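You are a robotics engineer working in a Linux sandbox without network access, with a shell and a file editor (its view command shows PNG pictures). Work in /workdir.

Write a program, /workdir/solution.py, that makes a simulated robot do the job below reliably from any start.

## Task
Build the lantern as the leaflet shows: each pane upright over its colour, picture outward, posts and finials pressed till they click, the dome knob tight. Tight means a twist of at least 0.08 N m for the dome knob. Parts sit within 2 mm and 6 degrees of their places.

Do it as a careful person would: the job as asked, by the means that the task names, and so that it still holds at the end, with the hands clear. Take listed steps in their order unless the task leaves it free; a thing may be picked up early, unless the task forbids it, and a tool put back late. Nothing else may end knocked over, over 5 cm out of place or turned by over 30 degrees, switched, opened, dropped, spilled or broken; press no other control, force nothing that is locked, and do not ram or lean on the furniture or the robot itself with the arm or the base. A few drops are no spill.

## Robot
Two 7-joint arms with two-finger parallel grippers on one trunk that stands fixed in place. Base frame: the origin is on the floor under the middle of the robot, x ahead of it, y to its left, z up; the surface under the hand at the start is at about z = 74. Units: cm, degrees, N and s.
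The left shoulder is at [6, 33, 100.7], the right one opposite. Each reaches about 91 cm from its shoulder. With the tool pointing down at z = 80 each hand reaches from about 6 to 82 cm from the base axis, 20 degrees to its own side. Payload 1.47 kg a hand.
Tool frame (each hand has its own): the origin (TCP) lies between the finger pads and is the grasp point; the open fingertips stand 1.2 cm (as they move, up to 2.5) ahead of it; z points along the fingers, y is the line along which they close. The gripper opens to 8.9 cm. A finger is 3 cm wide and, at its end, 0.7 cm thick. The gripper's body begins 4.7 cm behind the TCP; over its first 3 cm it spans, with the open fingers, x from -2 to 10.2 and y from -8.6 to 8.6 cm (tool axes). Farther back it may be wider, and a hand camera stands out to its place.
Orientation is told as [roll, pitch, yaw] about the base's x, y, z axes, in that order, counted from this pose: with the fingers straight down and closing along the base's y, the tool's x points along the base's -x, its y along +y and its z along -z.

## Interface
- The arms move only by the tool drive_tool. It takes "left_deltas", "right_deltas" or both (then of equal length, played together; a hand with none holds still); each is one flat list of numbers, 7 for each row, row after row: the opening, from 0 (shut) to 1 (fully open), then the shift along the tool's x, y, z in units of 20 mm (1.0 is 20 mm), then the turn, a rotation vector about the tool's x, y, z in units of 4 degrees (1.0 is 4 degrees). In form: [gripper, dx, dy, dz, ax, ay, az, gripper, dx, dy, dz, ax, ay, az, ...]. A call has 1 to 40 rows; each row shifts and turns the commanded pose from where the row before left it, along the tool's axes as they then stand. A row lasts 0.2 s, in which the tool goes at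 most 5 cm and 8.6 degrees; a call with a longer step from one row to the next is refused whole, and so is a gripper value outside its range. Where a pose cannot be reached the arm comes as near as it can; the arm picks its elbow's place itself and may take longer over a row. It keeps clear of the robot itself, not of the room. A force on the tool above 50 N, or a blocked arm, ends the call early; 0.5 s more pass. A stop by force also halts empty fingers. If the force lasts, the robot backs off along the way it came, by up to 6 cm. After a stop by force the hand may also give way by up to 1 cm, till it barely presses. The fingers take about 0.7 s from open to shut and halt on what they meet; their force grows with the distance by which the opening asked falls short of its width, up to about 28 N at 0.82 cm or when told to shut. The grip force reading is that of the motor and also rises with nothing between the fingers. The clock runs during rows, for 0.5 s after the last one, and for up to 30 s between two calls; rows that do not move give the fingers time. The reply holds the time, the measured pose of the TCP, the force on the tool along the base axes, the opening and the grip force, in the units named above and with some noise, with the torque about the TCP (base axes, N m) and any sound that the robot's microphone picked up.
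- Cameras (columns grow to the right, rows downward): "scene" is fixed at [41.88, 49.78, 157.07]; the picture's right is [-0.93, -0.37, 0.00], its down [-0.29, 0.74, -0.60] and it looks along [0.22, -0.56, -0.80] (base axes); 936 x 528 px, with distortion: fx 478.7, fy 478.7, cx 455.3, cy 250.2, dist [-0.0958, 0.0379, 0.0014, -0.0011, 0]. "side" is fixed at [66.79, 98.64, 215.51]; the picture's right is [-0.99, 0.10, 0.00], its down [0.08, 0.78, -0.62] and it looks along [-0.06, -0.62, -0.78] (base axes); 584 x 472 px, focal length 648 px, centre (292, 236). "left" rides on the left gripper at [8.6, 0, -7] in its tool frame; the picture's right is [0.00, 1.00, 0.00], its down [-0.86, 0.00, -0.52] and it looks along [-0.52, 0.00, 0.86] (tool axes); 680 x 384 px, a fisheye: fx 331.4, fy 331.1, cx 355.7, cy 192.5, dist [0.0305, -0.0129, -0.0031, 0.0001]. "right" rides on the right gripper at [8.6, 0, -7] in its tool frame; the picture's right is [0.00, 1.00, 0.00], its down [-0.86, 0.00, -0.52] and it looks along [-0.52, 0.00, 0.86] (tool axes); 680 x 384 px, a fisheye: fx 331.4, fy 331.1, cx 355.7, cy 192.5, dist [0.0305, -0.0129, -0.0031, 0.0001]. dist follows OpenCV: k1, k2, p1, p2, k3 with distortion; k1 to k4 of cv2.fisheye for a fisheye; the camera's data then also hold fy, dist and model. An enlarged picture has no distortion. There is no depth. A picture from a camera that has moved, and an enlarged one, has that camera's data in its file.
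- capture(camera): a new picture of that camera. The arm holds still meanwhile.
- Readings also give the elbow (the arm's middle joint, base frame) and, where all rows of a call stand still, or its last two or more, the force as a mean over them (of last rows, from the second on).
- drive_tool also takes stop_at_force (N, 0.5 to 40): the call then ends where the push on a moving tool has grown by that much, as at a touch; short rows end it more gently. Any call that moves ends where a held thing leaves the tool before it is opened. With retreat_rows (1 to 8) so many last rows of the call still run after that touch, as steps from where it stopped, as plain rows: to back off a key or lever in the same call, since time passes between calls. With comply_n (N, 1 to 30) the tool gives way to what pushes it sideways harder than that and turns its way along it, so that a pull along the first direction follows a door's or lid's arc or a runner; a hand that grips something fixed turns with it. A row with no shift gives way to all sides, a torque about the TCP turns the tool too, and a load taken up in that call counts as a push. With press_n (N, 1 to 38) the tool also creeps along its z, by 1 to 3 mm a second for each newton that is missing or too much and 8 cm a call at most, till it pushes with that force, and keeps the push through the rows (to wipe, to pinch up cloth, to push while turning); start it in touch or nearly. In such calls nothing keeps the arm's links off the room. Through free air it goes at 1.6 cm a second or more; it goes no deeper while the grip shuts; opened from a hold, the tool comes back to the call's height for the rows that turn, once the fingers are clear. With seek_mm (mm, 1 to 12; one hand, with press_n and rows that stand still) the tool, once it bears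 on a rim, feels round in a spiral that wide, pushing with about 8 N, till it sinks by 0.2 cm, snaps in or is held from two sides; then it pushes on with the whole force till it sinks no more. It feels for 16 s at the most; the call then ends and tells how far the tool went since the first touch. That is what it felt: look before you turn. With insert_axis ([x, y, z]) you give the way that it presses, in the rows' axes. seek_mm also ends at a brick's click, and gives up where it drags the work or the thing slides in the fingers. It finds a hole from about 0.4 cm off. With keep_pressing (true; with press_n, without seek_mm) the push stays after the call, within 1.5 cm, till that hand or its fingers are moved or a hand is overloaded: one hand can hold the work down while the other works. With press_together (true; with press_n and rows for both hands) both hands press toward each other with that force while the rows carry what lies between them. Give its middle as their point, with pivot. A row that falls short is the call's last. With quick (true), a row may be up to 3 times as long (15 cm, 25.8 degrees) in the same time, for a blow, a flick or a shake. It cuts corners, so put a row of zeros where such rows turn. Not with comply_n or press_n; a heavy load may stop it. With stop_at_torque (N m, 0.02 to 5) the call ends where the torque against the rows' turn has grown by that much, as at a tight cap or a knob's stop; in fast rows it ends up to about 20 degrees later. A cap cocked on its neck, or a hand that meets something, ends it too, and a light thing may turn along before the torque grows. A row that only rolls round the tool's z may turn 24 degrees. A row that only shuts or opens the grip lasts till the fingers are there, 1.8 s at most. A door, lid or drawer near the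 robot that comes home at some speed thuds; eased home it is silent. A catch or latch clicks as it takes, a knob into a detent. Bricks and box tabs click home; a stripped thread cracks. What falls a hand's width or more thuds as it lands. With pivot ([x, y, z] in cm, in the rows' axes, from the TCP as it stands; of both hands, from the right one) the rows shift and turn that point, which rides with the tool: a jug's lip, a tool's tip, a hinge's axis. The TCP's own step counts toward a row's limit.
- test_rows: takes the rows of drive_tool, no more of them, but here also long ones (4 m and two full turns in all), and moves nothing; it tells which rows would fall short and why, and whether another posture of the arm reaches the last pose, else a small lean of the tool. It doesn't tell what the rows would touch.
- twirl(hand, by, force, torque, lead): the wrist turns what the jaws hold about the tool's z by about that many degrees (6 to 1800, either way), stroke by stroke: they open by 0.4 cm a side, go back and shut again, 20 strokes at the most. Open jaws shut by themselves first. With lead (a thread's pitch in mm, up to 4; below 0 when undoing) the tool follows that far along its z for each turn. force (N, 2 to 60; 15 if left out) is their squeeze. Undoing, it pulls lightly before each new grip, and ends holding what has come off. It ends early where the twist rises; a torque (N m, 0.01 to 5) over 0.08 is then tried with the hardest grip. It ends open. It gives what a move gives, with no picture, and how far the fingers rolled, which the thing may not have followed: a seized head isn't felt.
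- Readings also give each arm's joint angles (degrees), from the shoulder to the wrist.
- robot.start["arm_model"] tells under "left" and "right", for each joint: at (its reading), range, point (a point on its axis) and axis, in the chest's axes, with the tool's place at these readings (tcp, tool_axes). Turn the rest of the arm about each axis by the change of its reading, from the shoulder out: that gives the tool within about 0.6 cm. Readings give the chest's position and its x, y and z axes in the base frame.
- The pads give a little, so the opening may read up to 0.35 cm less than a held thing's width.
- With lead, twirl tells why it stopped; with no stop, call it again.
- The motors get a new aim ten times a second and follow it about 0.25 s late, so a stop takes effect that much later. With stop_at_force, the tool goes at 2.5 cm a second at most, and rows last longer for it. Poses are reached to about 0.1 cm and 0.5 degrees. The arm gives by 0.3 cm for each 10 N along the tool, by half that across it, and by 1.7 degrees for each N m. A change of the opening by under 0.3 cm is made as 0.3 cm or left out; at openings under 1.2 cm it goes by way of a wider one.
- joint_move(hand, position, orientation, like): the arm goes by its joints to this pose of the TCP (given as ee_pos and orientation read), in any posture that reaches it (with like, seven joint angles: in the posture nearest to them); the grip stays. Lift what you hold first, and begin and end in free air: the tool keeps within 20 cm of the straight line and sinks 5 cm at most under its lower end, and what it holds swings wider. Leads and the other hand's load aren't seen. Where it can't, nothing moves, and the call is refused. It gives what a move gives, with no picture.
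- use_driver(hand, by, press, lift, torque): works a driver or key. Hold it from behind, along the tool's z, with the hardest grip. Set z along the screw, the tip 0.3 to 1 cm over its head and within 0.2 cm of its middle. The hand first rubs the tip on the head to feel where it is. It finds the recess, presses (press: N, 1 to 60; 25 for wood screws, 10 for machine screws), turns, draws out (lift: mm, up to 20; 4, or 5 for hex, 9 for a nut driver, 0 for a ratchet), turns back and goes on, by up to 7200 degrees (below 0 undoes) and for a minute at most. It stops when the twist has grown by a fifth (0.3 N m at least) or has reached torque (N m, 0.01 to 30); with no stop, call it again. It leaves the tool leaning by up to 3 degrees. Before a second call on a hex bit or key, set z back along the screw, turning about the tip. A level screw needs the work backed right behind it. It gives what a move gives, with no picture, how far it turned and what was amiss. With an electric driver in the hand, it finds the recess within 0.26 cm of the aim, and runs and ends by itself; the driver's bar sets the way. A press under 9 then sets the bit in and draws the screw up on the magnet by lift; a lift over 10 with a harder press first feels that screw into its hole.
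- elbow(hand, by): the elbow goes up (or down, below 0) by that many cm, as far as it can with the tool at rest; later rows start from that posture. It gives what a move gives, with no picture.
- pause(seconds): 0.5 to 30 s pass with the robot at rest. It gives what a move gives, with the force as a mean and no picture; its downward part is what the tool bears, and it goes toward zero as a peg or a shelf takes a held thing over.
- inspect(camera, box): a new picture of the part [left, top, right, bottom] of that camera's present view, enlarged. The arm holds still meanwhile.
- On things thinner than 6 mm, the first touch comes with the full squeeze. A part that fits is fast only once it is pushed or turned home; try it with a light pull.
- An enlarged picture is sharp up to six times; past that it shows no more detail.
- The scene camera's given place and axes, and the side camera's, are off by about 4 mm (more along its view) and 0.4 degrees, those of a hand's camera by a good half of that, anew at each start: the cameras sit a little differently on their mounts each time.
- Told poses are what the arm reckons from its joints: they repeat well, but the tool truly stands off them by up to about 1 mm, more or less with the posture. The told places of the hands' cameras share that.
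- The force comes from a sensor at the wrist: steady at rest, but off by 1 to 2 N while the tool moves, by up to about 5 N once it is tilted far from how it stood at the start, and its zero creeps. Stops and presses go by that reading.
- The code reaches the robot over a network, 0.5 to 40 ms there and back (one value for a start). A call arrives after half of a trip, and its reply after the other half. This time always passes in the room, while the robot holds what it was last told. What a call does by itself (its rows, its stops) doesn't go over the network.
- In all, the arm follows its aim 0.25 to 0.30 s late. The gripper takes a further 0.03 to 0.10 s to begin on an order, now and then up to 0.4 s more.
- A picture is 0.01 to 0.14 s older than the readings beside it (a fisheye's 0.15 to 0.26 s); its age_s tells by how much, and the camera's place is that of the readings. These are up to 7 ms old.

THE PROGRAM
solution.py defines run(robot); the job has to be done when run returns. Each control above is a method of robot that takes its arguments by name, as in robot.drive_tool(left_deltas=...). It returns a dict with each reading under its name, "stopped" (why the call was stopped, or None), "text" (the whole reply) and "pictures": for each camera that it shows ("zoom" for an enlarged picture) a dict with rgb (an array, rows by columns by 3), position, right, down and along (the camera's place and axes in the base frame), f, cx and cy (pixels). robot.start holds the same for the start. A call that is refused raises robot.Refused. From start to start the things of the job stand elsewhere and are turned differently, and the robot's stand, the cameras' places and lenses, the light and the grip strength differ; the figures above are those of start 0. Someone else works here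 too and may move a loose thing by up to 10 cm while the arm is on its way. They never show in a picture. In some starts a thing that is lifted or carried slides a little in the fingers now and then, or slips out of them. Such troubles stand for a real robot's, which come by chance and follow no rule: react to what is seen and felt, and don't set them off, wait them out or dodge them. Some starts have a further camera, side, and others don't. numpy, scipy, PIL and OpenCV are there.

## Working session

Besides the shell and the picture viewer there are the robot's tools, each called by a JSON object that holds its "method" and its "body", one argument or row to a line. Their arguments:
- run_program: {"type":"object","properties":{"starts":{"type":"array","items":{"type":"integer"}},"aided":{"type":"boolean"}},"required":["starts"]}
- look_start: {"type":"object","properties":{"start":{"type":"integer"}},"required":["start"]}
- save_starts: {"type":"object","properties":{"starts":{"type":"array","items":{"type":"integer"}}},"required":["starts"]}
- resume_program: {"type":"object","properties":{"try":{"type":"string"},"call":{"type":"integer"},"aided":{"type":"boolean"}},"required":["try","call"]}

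Start 0 reads:
t: 0.0
left_ee_pos: [37.64, 10.91, 108.59]
left_orientation: [0.0, 0.0, 0.1]
left_force: [0.0, 0.0, 0.0]
left_ft_torque: [0.0, 0.0, 0.0]
left_finger_gap: 8.89
left_gripper_force: 0.1
left_joint angles: [60.4, -19.4, -20.9, 115.5, -6.9, 82.7, -138.5]
left_elbow: [5.11, 38.41, 130.01]
right_ee_pos: [55.12, -24.95, 100.29]
right_orientation: [0.0, -0.1, 0.1]
right_force: [0.0, 0.0, 0.0]
right_ft_torque: [0.0, 0.0, 0.0]
right_finger_gap: 8.89
right_gripper_force: 0.1
right_joint angles: [-65.0, 31.7, 90.5, 104.4, -32.4, 78.0, -147.0]
right_elbow: [17.29, -44.68, 125.7]
chest position: [0.02, -0.0, 100.71]
chest axes: [[1.0, 0.0004, 0.0], [-0.0004, 1.0, 0.0], [0.0, 0.0, 1.0]]
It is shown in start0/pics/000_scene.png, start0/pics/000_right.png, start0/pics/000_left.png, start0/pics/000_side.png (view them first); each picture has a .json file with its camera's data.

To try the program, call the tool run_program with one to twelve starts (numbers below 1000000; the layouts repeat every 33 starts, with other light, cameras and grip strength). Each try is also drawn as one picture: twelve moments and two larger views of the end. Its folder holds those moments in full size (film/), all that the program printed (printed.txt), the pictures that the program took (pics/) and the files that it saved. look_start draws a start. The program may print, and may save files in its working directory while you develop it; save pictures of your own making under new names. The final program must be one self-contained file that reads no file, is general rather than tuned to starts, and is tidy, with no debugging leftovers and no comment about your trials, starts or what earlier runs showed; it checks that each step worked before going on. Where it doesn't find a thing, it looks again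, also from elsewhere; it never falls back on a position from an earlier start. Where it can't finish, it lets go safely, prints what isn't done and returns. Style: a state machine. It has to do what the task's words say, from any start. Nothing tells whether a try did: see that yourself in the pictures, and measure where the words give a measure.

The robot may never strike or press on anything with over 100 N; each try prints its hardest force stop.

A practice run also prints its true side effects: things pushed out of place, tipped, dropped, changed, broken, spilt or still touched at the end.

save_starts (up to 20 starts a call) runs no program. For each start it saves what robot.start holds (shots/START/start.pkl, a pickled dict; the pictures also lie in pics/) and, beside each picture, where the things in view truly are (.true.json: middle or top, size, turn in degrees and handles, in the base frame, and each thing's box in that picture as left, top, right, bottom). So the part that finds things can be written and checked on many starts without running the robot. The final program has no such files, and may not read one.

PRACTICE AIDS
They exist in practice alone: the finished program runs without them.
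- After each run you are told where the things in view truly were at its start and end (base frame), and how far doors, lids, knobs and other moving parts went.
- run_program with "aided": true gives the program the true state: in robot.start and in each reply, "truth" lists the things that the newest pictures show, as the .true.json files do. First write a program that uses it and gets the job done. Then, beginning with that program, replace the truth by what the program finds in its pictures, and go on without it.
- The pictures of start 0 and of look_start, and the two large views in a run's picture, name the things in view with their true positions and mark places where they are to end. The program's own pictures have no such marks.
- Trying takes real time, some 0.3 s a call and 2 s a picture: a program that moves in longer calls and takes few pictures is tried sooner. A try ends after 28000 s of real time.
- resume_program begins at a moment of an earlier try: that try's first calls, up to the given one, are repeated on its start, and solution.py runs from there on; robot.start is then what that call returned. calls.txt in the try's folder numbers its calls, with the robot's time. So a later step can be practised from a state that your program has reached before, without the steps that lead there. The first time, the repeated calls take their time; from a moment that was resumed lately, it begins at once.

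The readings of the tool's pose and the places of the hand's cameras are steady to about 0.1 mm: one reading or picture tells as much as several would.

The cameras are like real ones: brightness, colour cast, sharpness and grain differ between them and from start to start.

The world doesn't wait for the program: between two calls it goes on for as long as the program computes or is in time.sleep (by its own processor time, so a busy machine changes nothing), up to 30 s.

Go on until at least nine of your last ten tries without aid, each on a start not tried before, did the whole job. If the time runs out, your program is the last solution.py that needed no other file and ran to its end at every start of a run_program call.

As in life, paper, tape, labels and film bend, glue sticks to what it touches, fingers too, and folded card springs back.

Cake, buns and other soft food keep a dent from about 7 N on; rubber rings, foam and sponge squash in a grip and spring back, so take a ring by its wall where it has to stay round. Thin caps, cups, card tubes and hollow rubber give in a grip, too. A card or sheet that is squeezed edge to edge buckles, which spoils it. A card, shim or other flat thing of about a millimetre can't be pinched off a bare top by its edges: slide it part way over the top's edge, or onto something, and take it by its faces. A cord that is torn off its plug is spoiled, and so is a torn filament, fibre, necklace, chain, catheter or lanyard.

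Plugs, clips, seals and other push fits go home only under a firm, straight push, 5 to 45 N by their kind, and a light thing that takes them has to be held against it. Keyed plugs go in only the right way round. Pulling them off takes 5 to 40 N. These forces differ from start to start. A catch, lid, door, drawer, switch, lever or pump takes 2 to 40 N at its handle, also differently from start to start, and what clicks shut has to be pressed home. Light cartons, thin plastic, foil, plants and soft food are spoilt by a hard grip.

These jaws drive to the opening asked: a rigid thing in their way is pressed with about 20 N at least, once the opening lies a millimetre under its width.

```bash
cd /workdir; ls -laR . | head -50; cat start0/pics/*.json; nproc; free -g; python3 -V
```

```text
.:
total 16
drwxr-xr-x  4 agent agent 4096 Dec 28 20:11 .
drwxr-xr-x 22 root  root  4096 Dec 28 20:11 ..
drwxr-xr-x  2 agent agent 4096 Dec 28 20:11 pics
drwxr-xr-x  3 agent agent 4096 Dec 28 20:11 start0

./pics:
total 8
drwxr-xr-x 2 agent agent 4096 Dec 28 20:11 .
drwxr-xr-x 4 agent agent 4096 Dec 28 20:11 ..

./start0:
total 12
drwxr-xr-x 3 agent agent 4096 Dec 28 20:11 .
drwxr-xr-x 4 agent agent 4096 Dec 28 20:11 ..
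drwxr-xr-x 2 agent agent 4096 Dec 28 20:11 pics

./start0/pics:
total 1648
drwxr-xr-x 2 agent agent   4096 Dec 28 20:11 .
drwxr-xr-x 3 agent agent   4096 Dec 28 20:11 ..
-rw-r--r-- 1 agent agent    271 Jan  1  1970 000_left.json
-rw-r--r-- 1 agent agent 315703 Jan  1  1970 000_left.png
-rw-r--r-- 1 agent agent    271 Jan  1  1970 000_right.json
-rw-r--r-- 1 agent agent 328260 Jan  1  1970 000_right.png
-rw-r--r-- 1 agent agent    275 Jan  1  1970 000_scene.json
-rw-r--r-- 1 agent agent 622015 Jan  1  1970 000_scene.png
-rw-r--r-- 1 agent agent    195 Jan  1  1970 000_side.json
-rw-r--r-- 1 agent agent 387704 Jan  1  1970 000_side.png
{"position": [29.06, 10.98, 115.7], "right": [0.0011, 1.0, -0.0004], "down": [0.8557, -0.0006, 0.5173], "along": [0.5173, -0.0009, -0.8557], "f": 331.4, "cx": 355.7, "cy": 192.5, "fy": 331.1, "dist": [0.0305, -0.0129, -0.0031, 0.0001], "model": "fisheye", "age_s": 0.214}{"position": [46.53, -25.06, 107.37], "right": [0.0009, 1.0, 0.0006], "down": [0.8554, -0.0011, 0.5181], "along": [0.5181, 0.0001, -0.8554], "f": 331.4, "cx": 355.7, "cy": 192.5, "fy": 331.1, "dist": [0.0305, -0.0129, -0.0031, 0.0001], "model": "fisheye", "age_s": 0.186}{"position": [41.88, 49.78, 157.07], "right": [-0.9305, -0.3663, 0.0], "down": [-0.2917, 0.7409, -0.605], "along": [0.2216, -0.5629, -0.7962], "f": 478.7, "cx": 455.3, "cy": 250.2, "fy": 478.7, "dist": [-0.0958, 0.0379, 0.0014, -0.0011, 0], "model": "radial", "age_s": 0.129}{"position": [66.79, 98.64, 215.51], "right": [-0.9947, 0.1031, 0.0], "down": [0.0807, 0.7787, -0.6221], "along": [-0.0641, -0.6188, -0.7829], "f": 648.4, "cx": 292.0, "cy": 236.0, "age_s": 0.14}2
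               total        used        free      shared  buff/cache   available
Mem:               3           0           3           0           0           3
Swap:              0           0           0
Python 3.13.15
```

View /workdir/start0/pics/000_scene.png

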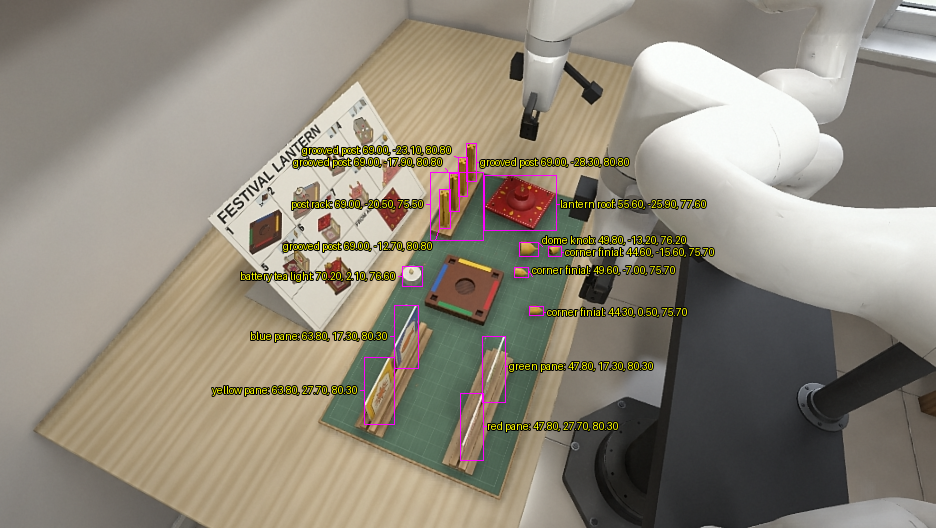

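View /workdir/start0/pics/000_right.png

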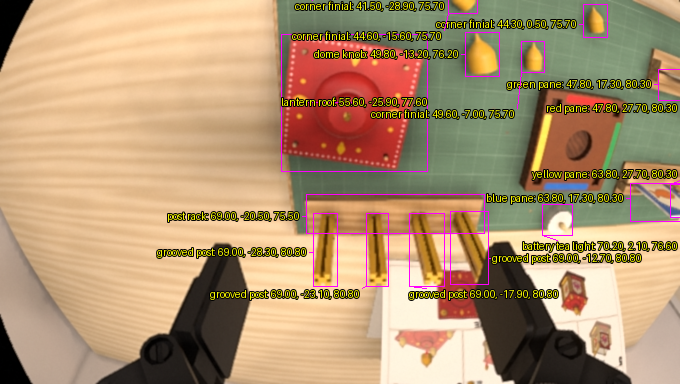

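View /workdir/start0/pics/000_left.png

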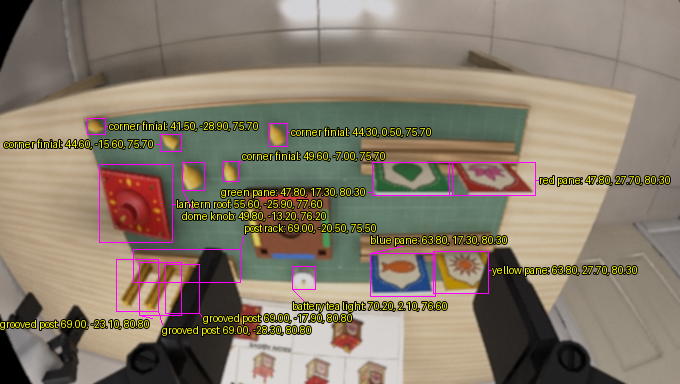

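View /workdir/start0/pics/000_side.png

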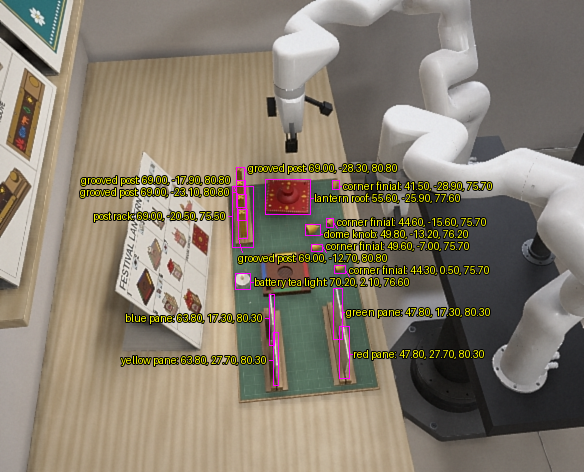

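{"method": "save_starts", "body": {
  "starts": [0,1,2,3,4,5,6,7,8,9,10,11,12,13,14,15,16,17,18,19]
}}

```text
shots/0: start.pkl, pics/000_scene.true.json, pics/000_right.true.json, pics/000_left.true.json, pics/000_side.true.json
shots/1: start.pkl, pics/000_scene.true.json, pics/000_right.true.json, pics/000_left.true.json, pics/000_side.true.json
shots/2: start.pkl, pics/000_scene.true.json, pics/000_right.true.json, pics/000_left.true.json, pics/000_side.true.json
shots/3: start.pkl, pics/000_scene.true.json, pics/000_right.true.json, pics/000_left.true.json, pics/000_side.true.json
shots/4: start.pkl, pics/000_scene.true.json, pics/000_right.true.json, pics/000_left.true.json, pics/000_side.true.json
shots/5: start.pkl, pics/000_scene.true.json, pics/000_right.true.json, pics/000_left.true.json, pics/000_side.true.json
shots/6: start.pkl, pics/000_scene.true.json, pics/000_right.true.json, pics/000_left.true.json, pics/000_side.true.json
shots/7: start.pkl, pics/000_scene.true.json, pics/000_right.true.json, pics/000_left.true.json, pics/000_side.true.json
shots/8: start.pkl, pics/000_scene.true.json, pics/000_right.true.json, pics/000_left.true.json, pics/000_side.true.json
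shots/9: start.pkl, pics/000_scene.true.json, pics/000_right.true.json, pics/000_left.true.json, pics/000_side.true.json
shots/10: start.pkl, pics/000_scene.true.json, pics/000_right.true.json, pics/000_left.true.json, pics/000_side.true.json
shots/11: start.pkl, pics/000_scene.true.json, pics/000_right.true.json, pics/000_left.true.json, pics/000_side.true.json
shots/12: start.pkl, pics/000_scene.true.json, pics/000_right.true.json, pics/000_left.true.json, pics/000_side.true.json
shots/13: start.pkl, pics/000_scene.true.json, pics/000_right.true.json, pics/000_left.true.json, pics/000_side.true.json
shots/14: start.pkl, pics/000_scene.true.json, pics/000_right.true.json, pics/000_left.true.json, pics/000_side.true.json
shots/15: start.pkl, pics/000_scene.true.json, pics/000_right.true.json, pics/000_left.true.json, pics/000_side.true.json
shots/16: start.pkl, pics/000_scene.true.json, pics/000_right.true.json, pics/000_left.true.json, pics/000_side.true.json
shots/17: start.pkl, pics/000_scene.true.json, pics/000_right.true.json, pics/000_left.true.json, pics/000_side.true.json
shots/18: start.pkl, pics/000_scene.true.json, pics/000_right.true.json, pics/000_left.true.json, pics/000_side.true.json
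shots/19: start.pkl, pics/000_scene.true.json, pics/000_right.true.json, pics/000_left.true.json, pics/000_side.true.json
```

```bash
cd /workdir; ls -R shots | head -40; cat shots/0/pics/*true.json | head -300; pip list 2>/dev/null
```

```text
shots:
0
1
10
11
12
13
14
15
16
17
18
19
2
3
4
5
6
7
8
9

shots/0:
pics
start.pkl

shots/0/pics:
000_left.json
000_left.png
000_left.true.json
000_right.json
000_right.png
000_right.true.json
000_scene.json
000_scene.png
000_scene.true.json
000_side.json
000_side.png
000_side.true.json

{"time_s": 0.0, "things": [{"name": "battery tea light", "centre": [70.2, 2.1, 76.6], "size": [3.8, 3.8, 3.7], "yaw": 146.0, "tilt": 0, "foot_top_z": [74.8, 78.5], "box": [292, 266, 315, 289]}, {"name": "blue pane", "centre": [63.8, 17.3, 80.3], "size": [8.5, 0.3, 9.9], "yaw": -90.0, "tilt": 2, "foot_top_z": [75.4, 85.3], "box": [370, 253, 435, 296]}, {"name": "green pane", "centre": [47.8, 17.3, 80.3], "size": [8.5, 0.3, 9.9], "yaw": -90.0, "tilt": 2, "foot_top_z": [75.4, 85.3], "box": [372, 162, 452, 195]}, {"name": "yellow pane", "centre": [63.8, 27.7, 80.3], "size": [8.5, 0.3, 9.9], "yaw": -90.0, "tilt": 2, "foot_top_z": [75.4, 85.3], "box": [433, 251, 488, 293]}, {"name": "red pane", "centre": [47.8, 27.7, 80.3], "size": [8.5, 0.3, 9.9], "yaw": -90.0, "tilt": 2, "foot_top_z": [75.4, 85.3], "box": [449, 162, 535, 195]}, {"name": "lantern roof", "centre": [55.6, -25.9, 77.6], "size": [12.4, 12.4, 5.6], "yaw": -99.0, "tilt": 0, "foot_top_z": [74.8, 80.4], "box": [99, 164, 172, 242]}, {"name": "grooved post", "centre": [69.0, -12.7, 80.8], "size": [1.6, 1.6, 10.9], "yaw": -90.0, "tilt": 0, "foot_top_z": [75.4, 86.3]}, {"name": "grooved post", "centre": [69.0, -17.9, 80.8], "size": [1.6, 1.6, 10.9], "yaw": -90.0, "tilt": 0, "foot_top_z": [75.4, 86.3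], "box": [165, 264, 199, 313]}, {"name": "grooved post", "centre": [69.0, -23.1, 80.8], "size": [1.6, 1.6, 10.9], "yaw": -90.0, "tilt": 0, "foot_top_z": [75.4, 86.3], "box": [139, 262, 181, 315]}, {"name": "grooved post", "centre": [69.0, -28.3, 80.8], "size": [1.6, 1.6, 10.9], "yaw": -90.0, "tilt": 0, "foot_top_z": [75.4, 86.3], "box": [116, 259, 158, 311]}, {"name": "corner finial", "centre": [41.5, -28.9, 75.7], "size": [1.8, 1.8, 2.8], "yaw": -20.0, "tilt": 90, "foot_top_z": [74.6, 76.8], "box": [87, 118, 105, 134]}, {"name": "corner finial", "centre": [44.3, 0.5, 75.7], "size": [1.8, 1.8, 2.8], "yaw": -69.0, "tilt": 90, "foot_top_z": [74.6, 76.8], "box": [269, 123, 287, 146]}, {"name": "corner finial", "centre": [44.6, -15.6, 75.7], "size": [1.8, 1.8, 2.8], "yaw": -38.0, "tilt": 90, "foot_top_z": [74.6, 76.8], "box": [160, 134, 181, 151]}, {"name": "corner finial", "centre": [49.6, -7.0, 75.7], "size": [1.8, 1.8, 2.8], "yaw": 98.0, "tilt": 90, "foot_top_z": [74.6, 76.8], "box": [223, 161, 238, 181]}, {"name": "dome knob", "centre": [49.8, -13.2, 76.2], "size": [2.8, 2.8, 3.8], "yaw": -72.0, "tilt": 90, "foot_top_z": [74.4, 77.9], "box": [182, 162, 204, 190]}, {"name": "post rack", "centre": [69.0, -20.5, 75.5], "size": [20.8, 4.8, 1.5], "yaw": -90.0, "tilt": 0, "foot_top_z": [74.8, 76.3], "box": [133, 249, 240, 282]}]}{"time_s": 0.0, "things": [{"name": "battery tea light", "centre": [70.2, 2.1, 76.6], "size": [3.8, 3.8, 3.7], "yaw": 146.0, "tilt": 0, "foot_top_z": [74.8, 78.5], "box": [542, 204, 572, 235]}, {"name": "blue pane", "centre": [63.8, 17.3, 80.3], "size": [8.5, 0.3, 9.9], "yaw": -90.0, "tilt": 2, "foot_top_z": [75.4, 85.3], "box": [630, 183, 702, 221]}, {"name": "green pane", "centre": [47.8, 17.3, 80.3], "size": [8.5, 0.3, 9.9], "yaw": -90.0, "tilt": 2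, "foot_top_z": [75.4, 85.3], "box": [658, 69, 728, 100]}, {"name": "yellow pane", "centre": [63.8, 27.7, 80.3], "size": [8.5, 0.3, 9.9], "yaw": -90.0, "tilt": 2, "foot_top_z": [75.4, 85.3], "box": [670, 184, 729, 217]}, {"name": "red pane", "centre": [47.8, 27.7, 80.3], "size": [8.5, 0.3, 9.9], "yaw": -90.0, "tilt": 2, "foot_top_z": [75.4, 85.3], "box": [707, 87, 728, 97]}, {"name": "lantern roof", "centre": [55.6, -25.9, 77.6], "size": [12.4, 12.4, 5.6], "yaw": -99.0, "tilt": 0, "foot_top_z": [74.8, 80.4], "box": [281, 34, 427, 171]}, {"name": "grooved post", "centre": [69.0, -12.7, 80.8], "size": [1.6, 1.6, 10.9], "yaw": -90.0, "tilt": 0, "foot_top_z": [75.4, 86.3], "box": [450, 211, 488, 284]}, {"name": "grooved post", "centre": [69.0, -17.9, 80.8], "size": [1.6, 1.6, 10.9], "yaw": -90.0, "tilt": 0, "foot_top_z": [75.4, 86.3], "box": [409, 213, 444, 286]}, {"name": "grooved post", "centre": [69.0, -23.1, 80.8], "size": [1.6, 1.6, 10.9], "yaw": -90.0, "tilt": 0, "foot_top_z": [75.4, 86.3], "box": [366, 213, 388, 286]}, {"name": "grooved post", "centre": [69.0, -28.3, 80.8], "size": [1.6, 1.6, 10.9], "yaw": -90.0, "tilt": 0, "foot_top_z": [75.4, 86.3], "box": [313, 213, 337, 286]}, {"name": "corner finial", "centre": [41.5, -28.9, 75.7], "size": [1.8, 1.8, 2.8], "yaw": -20.0, "tilt": 90, "foot_top_z": [74.6, 76.8], "box": [295, -55, 329, -32]}, {"name": "corner finial", "centre": [44.3, 0.5, 75.7], "size": [1.8, 1.8, 2.8], "yaw": -69.0, "tilt": 90, "foot_top_z": [74.6, 76.8], "box": [583, 4, 607, 37]}, {"name": "corner finial", "centre": [44.6, -15.6, 75.7], "size": [1.8, 1.8, 2.8], "yaw": -38.0, "tilt": 90, "foot_top_z": [74.6, 76.8], "box": [448, -14, 477, 13]}, {"name": "corner finial", "centre": [49.6, -7.0, 75.7], "size": [1.8, 1.8, 2.8], "yaw": 98.0, "tilt": 90,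 "foot_top_z": [74.6, 76.8], "box": [521, 41, 544, 72]}, {"name": "dome knob", "centre": [49.8, -13.2, 76.2], "size": [2.8, 2.8, 3.8], "yaw": -72.0, "tilt": 90, "foot_top_z": [74.4, 77.9], "box": [465, 32, 499, 76]}, {"name": "post rack", "centre": [69.0, -20.5, 75.5], "size": [20.8, 4.8, 1.5], "yaw": -90.0, "tilt": 0, "foot_top_z": [74.8, 76.3], "box": [306, 194, 484, 233]}]}{"time_s": 0.0, "things": [{"name": "battery tea light", "centre": [70.2, 2.1, 76.6], "size": [3.8, 3.8, 3.7], "yaw": 146.0, "tilt": 0, "foot_top_z": [74.8, 78.5], "box": [402, 266, 422, 286]}, {"name": "blue pane", "centre": [63.8, 17.3, 80.3], "size": [8.5, 0.3, 9.9], "yaw": -90.0, "tilt": 2, "foot_top_z": [75.4, 85.3], "box": [394, 305, 418, 368]}, {"name": "green pane", "centre": [47.8, 17.3, 80.3], "size": [8.5, 0.3, 9.9], "yaw": -90.0, "tilt": 2, "foot_top_z": [75.4, 85.3], "box": [482, 336, 505, 402]}, {"name": "yellow pane", "centre": [63.8, 27.7, 80.3], "size": [8.5, 0.3, 9.9], "yaw": -90.0, "tilt": 2, "foot_top_z": [75.4, 85.3], "box": [364, 357, 394, 424]}, {"name": "red pane", "centre": [47.8, 27.7, 80.3], "size": [8.5, 0.3, 9.9], "yaw": -90.0, "tilt": 2, "foot_top_z": [75.4, 85.3], "box": [460, 393, 483, 460]}, {"name": "lantern roof", "centre": [55.6, -25.9, 77.6], "size": [12.4, 12.4, 5.6], "yaw": -99.0, "tilt": 0, "foot_top_z": [74.8, 80.4], "box": [484, 175, 556, 230]}, {"name": "grooved post", "centre": [69.0, -12.7, 80.8], "size": [1.6, 1.6, 10.9], "yaw": -90.0, "tilt": 0, "foot_top_z": [75.4, 86.3], "box": [439, 189, 450, 228]}, {"name": "grooved post", "centre": [69.0, -17.9, 80.8], "size": [1.6, 1.6, 10.9], "yaw": -90.0, "tilt": 0, "foot_top_z": [75.4, 86.3], "box": [449, 173, 459, 211]}, {"name": "grooved post", "centre": [69.0, -23.1, 80.8], "size": [1.6, 1.6, 10.9], "yaw": -90.0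, "tilt": 0, "foot_top_z": [75.4, 86.3], "box": [458, 157, 467, 196]}, {"name": "grooved post", "centre": [69.0, -28.3, 80.8], "size": [1.6, 1.6, 10.9], "yaw": -90.0, "tilt": 0, "foot_top_z": [75.4, 86.3], "box": [466, 143, 476, 181]}, {"name": "corner finial", "centre": [41.5, -28.9, 75.7], "size": [1.8, 1.8, 2.8], "yaw": -20.0, "tilt": 90, "foot_top_z": [74.6, 76.8]}, {"name": "corner finial", "centre": [44.3, 0.5, 75.7], "size": [1.8, 1.8, 2.8], "yaw": -69.0, "tilt": 90, "foot_top_z": [74.6, 76.8], "box": [529, 306, 543, 315]}, {"name": "corner finial", "centre": [44.6, -15.6, 75.7], "size": [1.8, 1.8, 2.8], "yaw": -38.0, "tilt": 90, "foot_top_z": [74.6, 76.8], "box": [548, 246, 561, 256]}, {"name": "corner finial", "centre": [49.6, -7.0, 75.7], "size": [1.8, 1.8, 2.8], "yaw": 98.0, "tilt": 90, "foot_top_z": [74.6, 76.8], "box": [514, 267, 528, 277]}, {"name": "dome knob", "centre": [49.8, -13.2, 76.2], "size": [2.8, 2.8, 3.8], "yaw": -72.0, "tilt": 90, "foot_top_z": [74.4, 77.9], "box": [519, 242, 538, 256]}, {"name": "post rack", "centre": [69.0, -20.5, 75.5], "size": [20.8, 4.8, 1.5], "yaw": -90.0, "tilt": 0, "foot_top_z": [74.8, 76.3], "box": [430, 172, 483, 240]}]}{"time_s": 0.0, "things": [{"name": "battery tea light", "centre": [70.2, 2.1, 76.6], "size": [3.8, 3.8, 3.7], "yaw": 146.0, "tilt": 0, "foot_top_z": [74.8, 78.5], "box": [235, 273, 250, 289]}, {"name": "blue pane", "centre": [63.8, 17.3, 80.3], "size": [8.5, 0.3, 9.9], "yaw": -90.0, "tilt": 2, "foot_top_z": [75.4, 85.3], "box": [269, 294, 274, 345]}, {"name": "green pane", "centre": [47.8, 17.3, 80.3], "size": [8.5, 0.3, 9.9], "yaw": -90.0, "tilt": 2, "foot_top_z": [75.4, 85.3], "box": [333, 288, 342, 339]}, {"name": "yellow pane", "centre": [63.8, 27.7, 80.3], "size": [8.5, 0.3, 9.9], "yaw": -90.0, "tilt":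 2, "foot_top_z": [75.4, 85.3], "box": [273, 332, 278, 385]}, {"name": "red pane", "centre": [47.8, 27.7, 80.3], "size": [8.5, 0.3, 9.9], "yaw": -90.0, "tilt": 2, "foot_top_z": [75.4, 85.3], "box": [339, 326, 349, 378]}, {"name": "lantern roof", "centre": [55.6, -25.9, 77.6], "size": [12.4, 12.4, 5.6], "yaw": -99.0, "tilt": 0, "foot_top_z": [74.8, 80.4], "box": [265, 179, 310, 214]}, {"name": "grooved post", "centre": [69.0, -12.7, 80.8], "size": [1.6, 1.6, 10.9], "yaw": -90.0, "tilt": 0, "foot_top_z": [75.4, 86.3], "box": [238, 209, 247, 238]}, {"name": "grooved post", "centre": [69.0, -17.9, 80.8], "size": [1.6, 1.6, 10.9], "yaw": -90.0, "tilt": 0, "foot_top_z": [75.4, 86.3], "box": [237, 194, 246, 220]}, {"name": "grooved post", "centre": [69.0, -23.1, 80.8], "size": [1.6, 1.6, 10.9], "yaw": -90.0, "tilt": 0, "foot_top_z": [75.4, 86.3], "box": [236, 180, 245, 207]}, {"name": "grooved post", "centre": [69.0, -28.3, 80.8], "size": [1.6, 1.6, 10.9], "yaw": -90.0, "tilt": 0, "foot_top_z": [75.4, 86.3], "box": [236, 167, 244, 194]}, {"name": "corner finial", "centre": [41.5, -28.9, 75.7], "size": [1.8, 1.8, 2.8], "yaw": -20.0, "tilt": 90, "foot_top_z": [74.6, 76.8], "box": [332, 180, 339, 189]}, {"name": "corner finial", "centre": [44.3, 0.5, 75.7], "size": [1.8, 1.8, 2.8], "yaw": -69.0, "tilt": 90, "foot_top_z": [74.6, 76.8], "box": [334, 265, 345, 273]}, {"name": "corner finial", "centre": [44.6, -15.6, 75.7], "size": [1.8, 1.8, 2.8], "yaw": -38.0, "tilt": 90, "foot_top_z": [74.6, 76.8], "box": [326, 218, 333, 227]}, {"name": "corner finial", "centre": [49.6, -7.0, 75.7], "size": [1.8, 1.8, 2.8], "yaw": 98.0, "tilt": 90, "foot_top_z": [74.6, 76.8], "box": [311, 244, 322, 251]}, {"name": "dome knob", "centre": [49.8, -13.2, 76.2], "size": [2.8, 2.8, 3.8], "yaw": -72.0, "tilt":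 90, "foot_top_z": [74.4, 77.9], "box": [305, 224, 320, 235]}, {"name": "post rack", "centre": [69.0, -20.5, 75.5], "size": [20.8, 4.8, 1.5], "yaw": -90.0, "tilt": 0, "foot_top_z": [74.8, 76.3], "box": [232, 186, 253, 247]}]}
```

{"method": "save_starts", "body": {
  "starts": [20,21,22,23,24,25,26,27,28,29,30,31,32]
}}

```text
shots/20: start.pkl, pics/000_scene.true.json, pics/000_right.true.json, pics/000_left.true.json, pics/000_side.true.json
shots/21: start.pkl, pics/000_scene.true.json, pics/000_right.true.json, pics/000_left.true.json, pics/000_side.true.json
shots/22: start.pkl, pics/000_scene.true.json, pics/000_right.true.json, pics/000_left.true.json, pics/000_side.true.json
shots/23: start.pkl, pics/000_scene.true.json, pics/000_right.true.json, pics/000_left.true.json, pics/000_side.true.json
shots/24: start.pkl, pics/000_scene.true.json, pics/000_right.true.json, pics/000_left.true.json, pics/000_side.true.json
shots/25: start.pkl, pics/000_scene.true.json, pics/000_right.true.json, pics/000_left.true.json, pics/000_side.true.json
shots/26: start.pkl, pics/000_scene.true.json, pics/000_right.true.json, pics/000_left.true.json, pics/000_side.true.json
shots/27: start.pkl, pics/000_scene.true.json, pics/000_right.true.json, pics/000_left.true.json, pics/000_side.true.json
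shots/28: start.pkl, pics/000_scene.true.json, pics/000_right.true.json, pics/000_left.true.json, pics/000_side.true.json
shots/29: start.pkl, pics/000_scene.true.json, pics/000_right.true.json, pics/000_left.true.json, pics/000_side.true.json
shots/30: start.pkl, pics/000_scene.true.json, pics/000_right.true.json, pics/000_left.true.json, pics/000_side.true.json
shots/31: start.pkl, pics/000_scene.true.json, pics/000_right.true.json, pics/000_left.true.json, pics/000_side.true.json
shots/32: start.pkl, pics/000_scene.true.json, pics/000_right.true.json, pics/000_left.true.json, pics/000_side.true.json
```

```bash
cd /workdir; python3 -c "
import pickle, numpy as np, cv2, scipy
print(cv2.__version__, scipy.__version__, np.__version__)
s=pickle.load(open('shots/0/start.pkl','rb'))
for k,v in s.items():
    if k=='pictures':
        for c,p in v.items(): print(c,{a:(b if a!='rgb' else b.shape) for a,b in p.items()})
    else: print(k,':',v)
"; python3 -c "import matplotlib; print(matplotlib.__version__)"; which gcc g++ cc
```

```text
4.12.0 1.16.1 2.3.5
stopped : None
text : t: 0.0
left_ee_pos: [37.64, 10.91, 108.59]
left_orientation: [0.0, 0.0, 0.1]
left_force: [0.0, 0.0, 0.0]
left_ft_torque: [0.0, 0.0, 0.0]
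left_finger_gap: 8.89
left_gripper_force: 0.1
left_joint angles: [60.4, -19.4, -20.9, 115.5, -6.9, 82.7, -138.5]
left_elbow: [5.11, 38.41, 130.01]
right_ee_pos: [55.12, -24.95, 100.29]
right_orientation: [0.0, -0.1, 0.1]
right_force: [0.0, 0.0, 0.0]
right_ft_torque: [0.0, 0.0, 0.0]
right_finger_gap: 8.89
right_gripper_force: 0.1
right_joint angles: [-65.0, 31.7, 90.5, 104.4, -32.4, 78.0, -147.0]
right_elbow: [17.29, -44.68, 125.7]
chest position: [0.02, -0.0, 100.71]
chest axes: [[1.0, 0.0004, 0.0], [-0.0004, 1.0, 0.0], [0.0, 0.0, 1.0]]
t : 0.0
left_ee_pos : [37.64, 10.91, 108.59]
left_orientation : [0.0, 0.0, 0.1]
left_force : [0.0, 0.0, 0.0]
left_ft_torque : [0.0, 0.0, 0.0]
left_finger_gap : 8.89
left_gripper_force : 0.1
left_joint angles : [60.4, -19.4, -20.9, 115.5, -6.9, 82.7, -138.5]
left_elbow : [5.11, 38.41, 130.01]
right_ee_pos : [55.12, -24.95, 100.29]
right_orientation : [0.0, -0.1, 0.1]
right_force : [0.0, 0.0, 0.0]
right_ft_torque : [0.0, 0.0, 0.0]
right_finger_gap : 8.89
right_gripper_force : 0.1
right_joint angles : [-65.0, 31.7, 90.5, 104.4, -32.4, 78.0, -147.0]
right_elbow : [17.29, -44.68, 125.7]
chest position : [0.02, -0.0, 100.71]
chest axes : [[1.0, 0.0004, 0.0], [-0.0004, 1.0, 0.0], [0.0, 0.0, 1.0]]
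scene {'position': array([ 41.88,  49.78, 157.07]), 'right': array([-0.9305, -0.3663,  0.    ]), 'down': array([-0.2917,  0.7409, -0.605 ]), 'along': array([ 0.2216, -0.5629, -0.7962]), 'f': 478.7, 'cx': 455.3, 'cy': 250.2, 'fy': 478.7, 'dist': array([-0.0958,  0.0379,  0.0014, -0.0011,  0.    ]), 'model': 'radial', 'age_s': 0.129, 'rgb': (528, 936, 3)}
right {'position': array([ 46.53, -25.06, 107.37]), 'right': array([9.e-04, 1.e+00, 6.e-04]), 'down': array([ 0.8554, -0.0011,  0.5181]), 'along': array([ 5.181e-01,  1.000e-04, -8.554e-01]), 'f': 331.4, 'cx': 355.7, 'cy': 192.5, 'fy': 331.1, 'dist': array([ 0.0305, -0.0129, -0.0031,  0.0001]), 'model': 'fisheye', 'age_s': 0.186, 'rgb': (384, 680, 3)}
left {'position': array([ 29.06,  10.98, 115.7 ]), 'right': array([ 1.1e-03,  1.0e+00, -4.0e-04]), 'down': array([ 8.557e-01, -6.000e-04,  5.173e-01]), 'along': array([ 0.5173, -0.0009, -0.8557]), 'f': 331.4, 'cx': 355.7, 'cy': 192.5, 'fy': 331.1, 'dist': array([ 0.0305, -0.0129, -0.0031,  0.0001]), 'model': 'fisheye', 'age_s': 0.214, 'rgb': (384, 680, 3)}
side {'position': array([ 66.79,  98.64, 215.51]), 'right': array([-0.9947,  0.1031,  0.    ]), 'down': array([ 0.0807,  0.7787, -0.6221]), 'along': array([-0.0641, -0.6188, -0.7829]), 'f': 648.4, 'cx': 292.0, 'cy': 236.0, 'age_s': 0.14, 'rgb': (472, 584, 3)}
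arm_model : {'left': {'at': [60.42, -19.39, -20.94, 115.51, -6.87, 82.73, -138.51], 'range': [[-175.0, 175.0], [-116.0, 118.0], [-175.0, 175.0], [-3.0, 181.0], [-175.0, 175.0], [-95.0, 178.0], [-175.0, 175.0]], 'point': [[6.0, 33.0, 0.0], [6.0, 33.0, 0.0], [1.2, 41.46, 27.64], [5.11, 38.37, 29.27], [31.92, 15.93, 32.57], [31.92, 15.93, 32.57], [37.62, 10.89, 22.88]], 'axis': [[0.0, 0.0, -1.0], [0.8697, 0.4936, 0.0], [0.1639, -0.2888, -0.9433], [0.6459, 0.7542, -0.1187], [-0.7436, 0.6566, 0.1263], [0.6619, 0.7496, 0.0], [-0.0002, 0.0002, 1.0]], 'slides': [False, False, False, False, False, False, False], 'tcp': [37.62, 10.89, 7.9], 'tool_axes': [[-1.0, -0.0007, -0.0002], [-0.0007, 1.0, -0.0002], [0.0002, -0.0002, -1.0]]}, 'right': {'at': [-64.99, 31.66, 90.49, 104.37, -32.45, 77.98, -146.98], 'range': [[-175.0, 175.0], [-116.0, 118.0], [-175.0, 175.0], [-3.0, 181.0], [-175.0, 175.0], [-95.0, 178.0], [-175.0, 175.0]], 'point': [[6.0, -33.0, 0.0], [6.0, -33.0, 0.0], [12.5, -46.94, 24.94], [17.24, -44.68, 24.96], [48.72, -29.14, 24.27], [48.72, -29.14, 24.27], [55.1, -24.98, 14.58]], 'axis': [[0.0, 0.0, 1.0], [0.9062, 0.4228, 0.0], [0.2219, -0.4757, 0.8512], [-0.3676, 0.7677, 0.5249], [0.8198, 0.534, -0.2069], [-0.5458, 0.8379, 0.0], [0.0011, 0.0007, -1.0]], 'slides': [False, False, False, False, False, False, False], 'tcp': [55.12, -24.97, -0.4], 'tool_axes': [[-1.0, -0.001, -0.0011], [-0.001, 1.0, 0.0007], [0.0011, 0.0007, -1.0]]}}Traceback (most recent call last):
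  File "<string>", line 1, in <module>
    import matplotlib; print(matplotlib.__version__)
    ^^^^^^^^^^^^^^^^^
ModuleNotFoundError: No module named 'matplotlib'
which: no gcc in (/usr/local/sbin:/usr/local/bin:/usr/sbin:/usr/bin:/sbin:/bin)
which: no g++ in (/usr/local/sbin:/usr/local/bin:/usr/sbin:/usr/bin:/sbin:/bin)
which: no cc in (/usr/local/sbin:/usr/local/bin:/usr/sbin:/usr/bin:/sbin:/bin)
```

```bash
cd /workdir; mkdir -p dev view; cat > dev/montage.py <<'EOF'
import sys, cv2, numpy as np
def montage(imgs, cols, labels=None):
    h=max(i.shape[0] for i in imgs); w=max(i.shape[1] for i in imgs)
    rows=(len(imgs)+cols-1)//cols
    out=np.zeros((rows*h,cols*w,3),np.uint8)
    for k,i in enumerate(imgs):
        r,c=divmod(k,cols)
        out[r*h:r*h+i.shape[0],c*w:c*w+i.shape[1]]=i
        if labels: cv2.putText(out,str(labels[k]),(c*w+4,r*h+18),0,0.6,(0,255,255),2)
    return out
if __name__=='__main__':
    out=sys.argv[1]; cols=int(sys.argv[2]); sc=float(sys.argv[3])
    ims=[cv2.resize(cv2.imread(p),None,fx=sc,fy=sc,interpolation=cv2.INTER_AREA if sc<1 else cv2.INTER_CUBIC) for p in sys.argv[4:]]
    cv2.imwrite(out,montage(ims,cols,[p.split('/')[-1][:-4] for p in sys.argv[4:]]))
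EOF
python3 - <<'EOF'
import sys; sys.path.insert(0,'dev')
from montage import *
import pickle
for name,rng in (('a',range(0,9)),('b',range(9,18))):
    ims=[]
    for s in rng:
        st=pickle.load(open(f'shots/{s}/start.pkl','rb'))
        ims.append(cv2.resize(st['pictures']['scene']['rgb'][:,:,::-1],None,fx=0.7,fy=0.7,interpolation=cv2.INTER_AREA))
    cv2.imwrite(f'view/scenes_{name}.png',montage(ims,3,list(rng)))
for s in range(33):
    st=pickle.load(open(f'shots/{s}/start.pkl','rb'))
    print(s,st['left_ee_pos'],st['left_orientation'],st['right_ee_pos'],st['right_orientation'],st['chest position'],list(st['pictures']),st['pictures']['scene']['position'],st['pictures']['scene']['f'], st['pictures']['left']['f'],st['pictures']['left']['rgb'].shape)
EOF
```

```text
0 [37.64, 10.91, 108.59] [0.0, 0.0, 0.1] [55.12, -24.95, 100.29] [0.0, -0.1, 0.1] [0.02, -0.0, 100.71] ['scene', 'right', 'left', 'side'] [ 41.88  49.78 157.07] 478.7 331.4 (384, 680, 3)
1 [44.8, 26.07, 109.29] [0.0, -0.1, 0.0] [45.47, -21.36, 100.79] [0.0, 0.1, -0.1] [-0.01, 0.0, 100.7] ['scene', 'right', 'left', 'side'] [ 62.85  56.37 156.8 ] 495.0 331.4 (384, 680, 3)
2 [45.03, 10.7, 101.03] [0.0, 0.0, 0.0] [50.45, -35.73, 101.66] [0.0, 0.0, -0.1] [-0.01, 0.0, 100.7] ['scene', 'right', 'left', 'side'] [  9.07 -63.37 138.33] 554.1 331.4 (384, 680, 3)
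3 [43.77, 15.11, 99.31] [0.0, -0.1, 0.0] [48.44, -22.54, 100.49] [-0.1, 0.0, 0.0] [-0.01, -0.0, 100.68] ['scene', 'right', 'left', 'side'] [ 81.37  37.53 157.11] 544.3 331.4 (384, 680, 3)
4 [48.25, 9.48, 107.11] [0.0, 0.0, 0.1] [49.17, -34.16, 100.6] [0.0, 0.0, 0.2] [0.02, 0.01, 100.7] ['scene', 'right', 'left', 'side'] [ 81.08  35.51 163.82] 552.3 331.4 (384, 680, 3)
5 [40.03, 23.22, 107.79] [0.2, 0.0, -0.1] [45.84, -65.85, 103.53] [0.0, -0.1, 0.0] [0.01, 0.01, 100.69] ['scene', 'right', 'left', 'side'] [  4.21 -50.4  174.03] 678.1 331.4 (384, 680, 3)
6 [43.08, 16.88, 100.68] [0.0, 0.1, 0.0] [46.53, -21.67, 99.11] [0.0, 0.1, 0.0] [0.01, 0.01, 100.7] ['scene', 'right', 'left', 'side'] [ 92.4  -60.28 135.23] 568.0 331.4 (384, 680, 3)
7 [44.33, 13.08, 103.29] [0.1, 0.0, 0.0] [47.61, -20.03, 99.4] [0.0, -0.1, 0.1] [0.0, 0.01, 100.7] ['scene', 'right', 'left', 'side'] [ 43.27  67.5  145.52] 530.7 331.4 (384, 680, 3)
8 [45.05, 10.5, 99.47] [0.0, 0.0, 0.1] [38.53, -25.69, 109.58] [0.1, -0.1, 0.0] [-0.01, -0.0, 100.72] ['scene', 'right', 'left', 'side'] [ 33.36 -75.22 138.85] 520.6 331.4 (384, 680, 3)
9 [44.78, 11.7, 103.13] [0.0, 0.0, 0.0] [41.86, -19.73, 106.21] [0.0, -0.1, 0.1] [0.0, -0.01, 100.71] ['scene', 'right', 'left', 'side'] [ 50.7   67.84 138.38] 561.1 331.4 (384, 680, 3)
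10 [43.3, 16.38, 102.41] [0.0, 0.0, 0.1] [41.73, -20.02, 101.25] [0.0, 0.0, 0.1] [-0.0, -0.01, 100.68] ['scene', 'right', 'left', 'side'] [ 77.86 -52.5  144.74] 545.3 331.4 (384, 680, 3)
11 [43.79, 14.95, 106.01] [0.0, 0.0, 0.0] [39.6, -23.9, 106.53] [0.0, 0.0, 0.1] [-0.0, -0.0, 100.7] ['scene', 'right', 'left', 'side'] [ 48.66 -75.93 139.72] 512.7 331.4 (384, 680, 3)
12 [37.13, 12.24, 107.97] [0.1, 0.1, 0.0] [38.6, -25.54, 109.94] [0.0, -0.1, 0.0] [-0.01, -0.0, 100.69] ['scene', 'right', 'left', 'side'] [ 25.78  98.74 154.47] 678.1 331.4 (384, 680, 3)
13 [45.51, 8.87, 103.9] [0.0, -0.1, 0.2] [48.08, -37.44, 99.02] [0.0, 0.0, 0.1] [-0.01, 0.01, 100.71] ['scene', 'right', 'left', 'side'] [ 24.74  56.12 138.74] 576.9 331.4 (384, 680, 3)
14 [42.58, 30.7, 104.2] [0.0, 0.0, 0.1] [39.25, -55.43, 106.38] [-0.1, -0.1, 0.0] [-0.0, 0.01, 100.69] ['scene', 'right', 'left', 'side'] [ 72.78 -73.86 157.03] 633.9 331.4 (384, 680, 3)
15 [45.78, 6.26, 99.99] [0.0, 0.1, 0.0] [42.97, -31.3, 100.47] [0.0, 0.0, 0.0] [-0.0, 0.01, 100.68] ['scene', 'right', 'left', 'side'] [ 85.55 -58.24 152.45] 547.3 331.4 (384, 680, 3)
16 [45.29, 20.91, 103.35] [-0.1, 0.0, 0.1] [36.96, -12.98, 109.31] [0.0, 0.0, 0.0] [0.01, -0.0, 100.69] ['scene', 'right', 'left', 'side'] [ 34.19 -65.71 133.22] 528.4 331.4 (384, 680, 3)
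17 [46.12, 3.51, 101.01] [0.0, 0.1, 0.1] [40.67, -34.98, 104.0] [-0.1, 0.1, 0.1] [0.0, 0.01, 100.7] ['scene', 'right', 'left', 'side'] [ 14.99  72.69 164.8 ] 678.1 331.4 (384, 680, 3)
18 [38.08, 9.14, 107.09] [0.0, 0.0, 0.0] [42.49, -32.63, 106.84] [0.0, 0.0, 0.0] [0.01, -0.0, 100.7] ['scene', 'right', 'left', 'side'] [ 27.84  60.03 144.35] 548.2 331.4 (384, 680, 3)
19 [42.5, 18.22, 104.81] [0.1, 0.1, 0.1] [42.63, -26.14, 109.96] [0.0, 0.0, 0.0] [-0.01, 0.0, 100.72] ['scene', 'right', 'left', 'side'] [ 80.36  44.48 161.57] 482.6 331.4 (384, 680, 3)
20 [36.97, 12.71, 108.49] [0.0, 0.1, -0.1] [41.54, -20.37, 107.64] [0.0, 0.0, 0.0] [0.0, -0.02, 100.7] ['scene', 'right', 'left', 'side'] [ 85.99  24.13 161.39] 590.3 331.4 (384, 680, 3)
21 [45.91, 6.0, 99.1] [0.0, 0.0, 0.0] [48.19, -34.46, 101.75] [0.0, 0.0, 0.0] [-0.0, 0.01, 100.7] ['scene', 'right', 'left', 'side'] [ 98.32  62.63 171.47] 678.1 331.4 (384, 680, 3)
22 [38.27, 8.4, 105.89] [0.0, 0.0, 0.1] [35.04, -17.42, 109.92] [0.0, 0.0, 0.0] [-0.0, 0.0, 100.7] ['scene', 'right', 'left', 'side'] [ 12.41  91.41 159.4 ] 678.1 331.4 (384, 680, 3)
23 [45.89, 5.93, 101.55] [0.0, 0.0, 0.1] [46.48, -33.19, 101.3] [-0.1, 0.0, 0.0] [0.0, -0.0, 100.7] ['scene', 'right', 'left', 'side'] [ 33.39  97.55 203.34] 678.1 331.4 (384, 680, 3)
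24 [45.54, 8.27, 98.96] [0.0, 0.0, 0.0] [43.74, -30.74, 103.99] [0.0, 0.0, 0.0] [-0.02, 0.02, 100.7] ['scene', 'right', 'left', 'side'] [ 51.82 -59.02 159.28] 516.4 331.4 (384, 680, 3)
25 [43.66, 15.38, 104.77] [0.0, 0.0, 0.0] [47.63, -31.52, 101.69] [0.0, 0.0, 0.0] [0.01, 0.01, 100.71] ['scene', 'right', 'left', 'side'] [ 90.52 -51.39 151.99] 553.6 331.4 (384, 680, 3)
26 [43.33, 16.27, 103.79] [0.0, 0.1, 0.1] [43.59, -15.66, 100.68] [0.0, 0.0, 0.0] [-0.01, 0.01, 100.7] ['scene', 'right', 'left', 'side'] [ 45.74 -47.27 155.97] 518.5 331.4 (384, 680, 3)
27 [46.11, 4.32, 102.02] [0.1, 0.0, 0.0] [50.06, -40.52, 100.28] [-0.1, 0.0, 0.0] [-0.0, -0.0, 100.7] ['scene', 'right', 'left', 'side'] [ 12.13 -72.26 135.63] 562.4 331.4 (384, 680, 3)
28 [44.65, 12.19, 101.5] [0.0, 0.0, 0.1] [40.36, -22.57, 103.6] [-0.1, 0.0, 0.0] [-0.01, -0.01, 100.69] ['scene', 'right', 'left', 'side'] [ 79.73  30.84 161.21] 514.9 331.4 (384, 680, 3)
29 [43.23, 16.51, 104.34] [0.0, 0.0, 0.1] [43.91, -28.22, 99.86] [0.0, 0.0, 0.0] [-0.01, -0.0, 100.71] ['scene', 'right', 'left', 'side'] [ 87.12 -66.96 144.79] 532.1 331.4 (384, 680, 3)
30 [40.05, 23.17, 108.95] [0.0, 0.0, 0.0] [42.23, -18.96, 100.95] [0.0, 0.0, 0.0] [-0.02, -0.01, 100.7] ['scene', 'right', 'left', 'side'] [ 56.98 -69.77 134.92] 528.6 331.4 (384, 680, 3)
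31 [38.61, 6.81, 107.3] [0.1, 0.0, -0.2] [44.86, -32.45, 102.13] [0.0, -0.1, 0.0] [-0.01, 0.0, 100.69] ['scene', 'right', 'left', 'side'] [ 86.54  40.66 145.66] 556.4 331.4 (384, 680, 3)
32 [37.84, 10.18, 106.43] [0.0, 0.0, 0.1] [32.78, -62.82, 99.8] [0.0, 0.0, -0.1] [0.01, -0.01, 100.72] ['scene', 'right', 'left', 'side'] [ 24.71  58.32 141.69] 579.8 331.4 (384, 680, 3)
```

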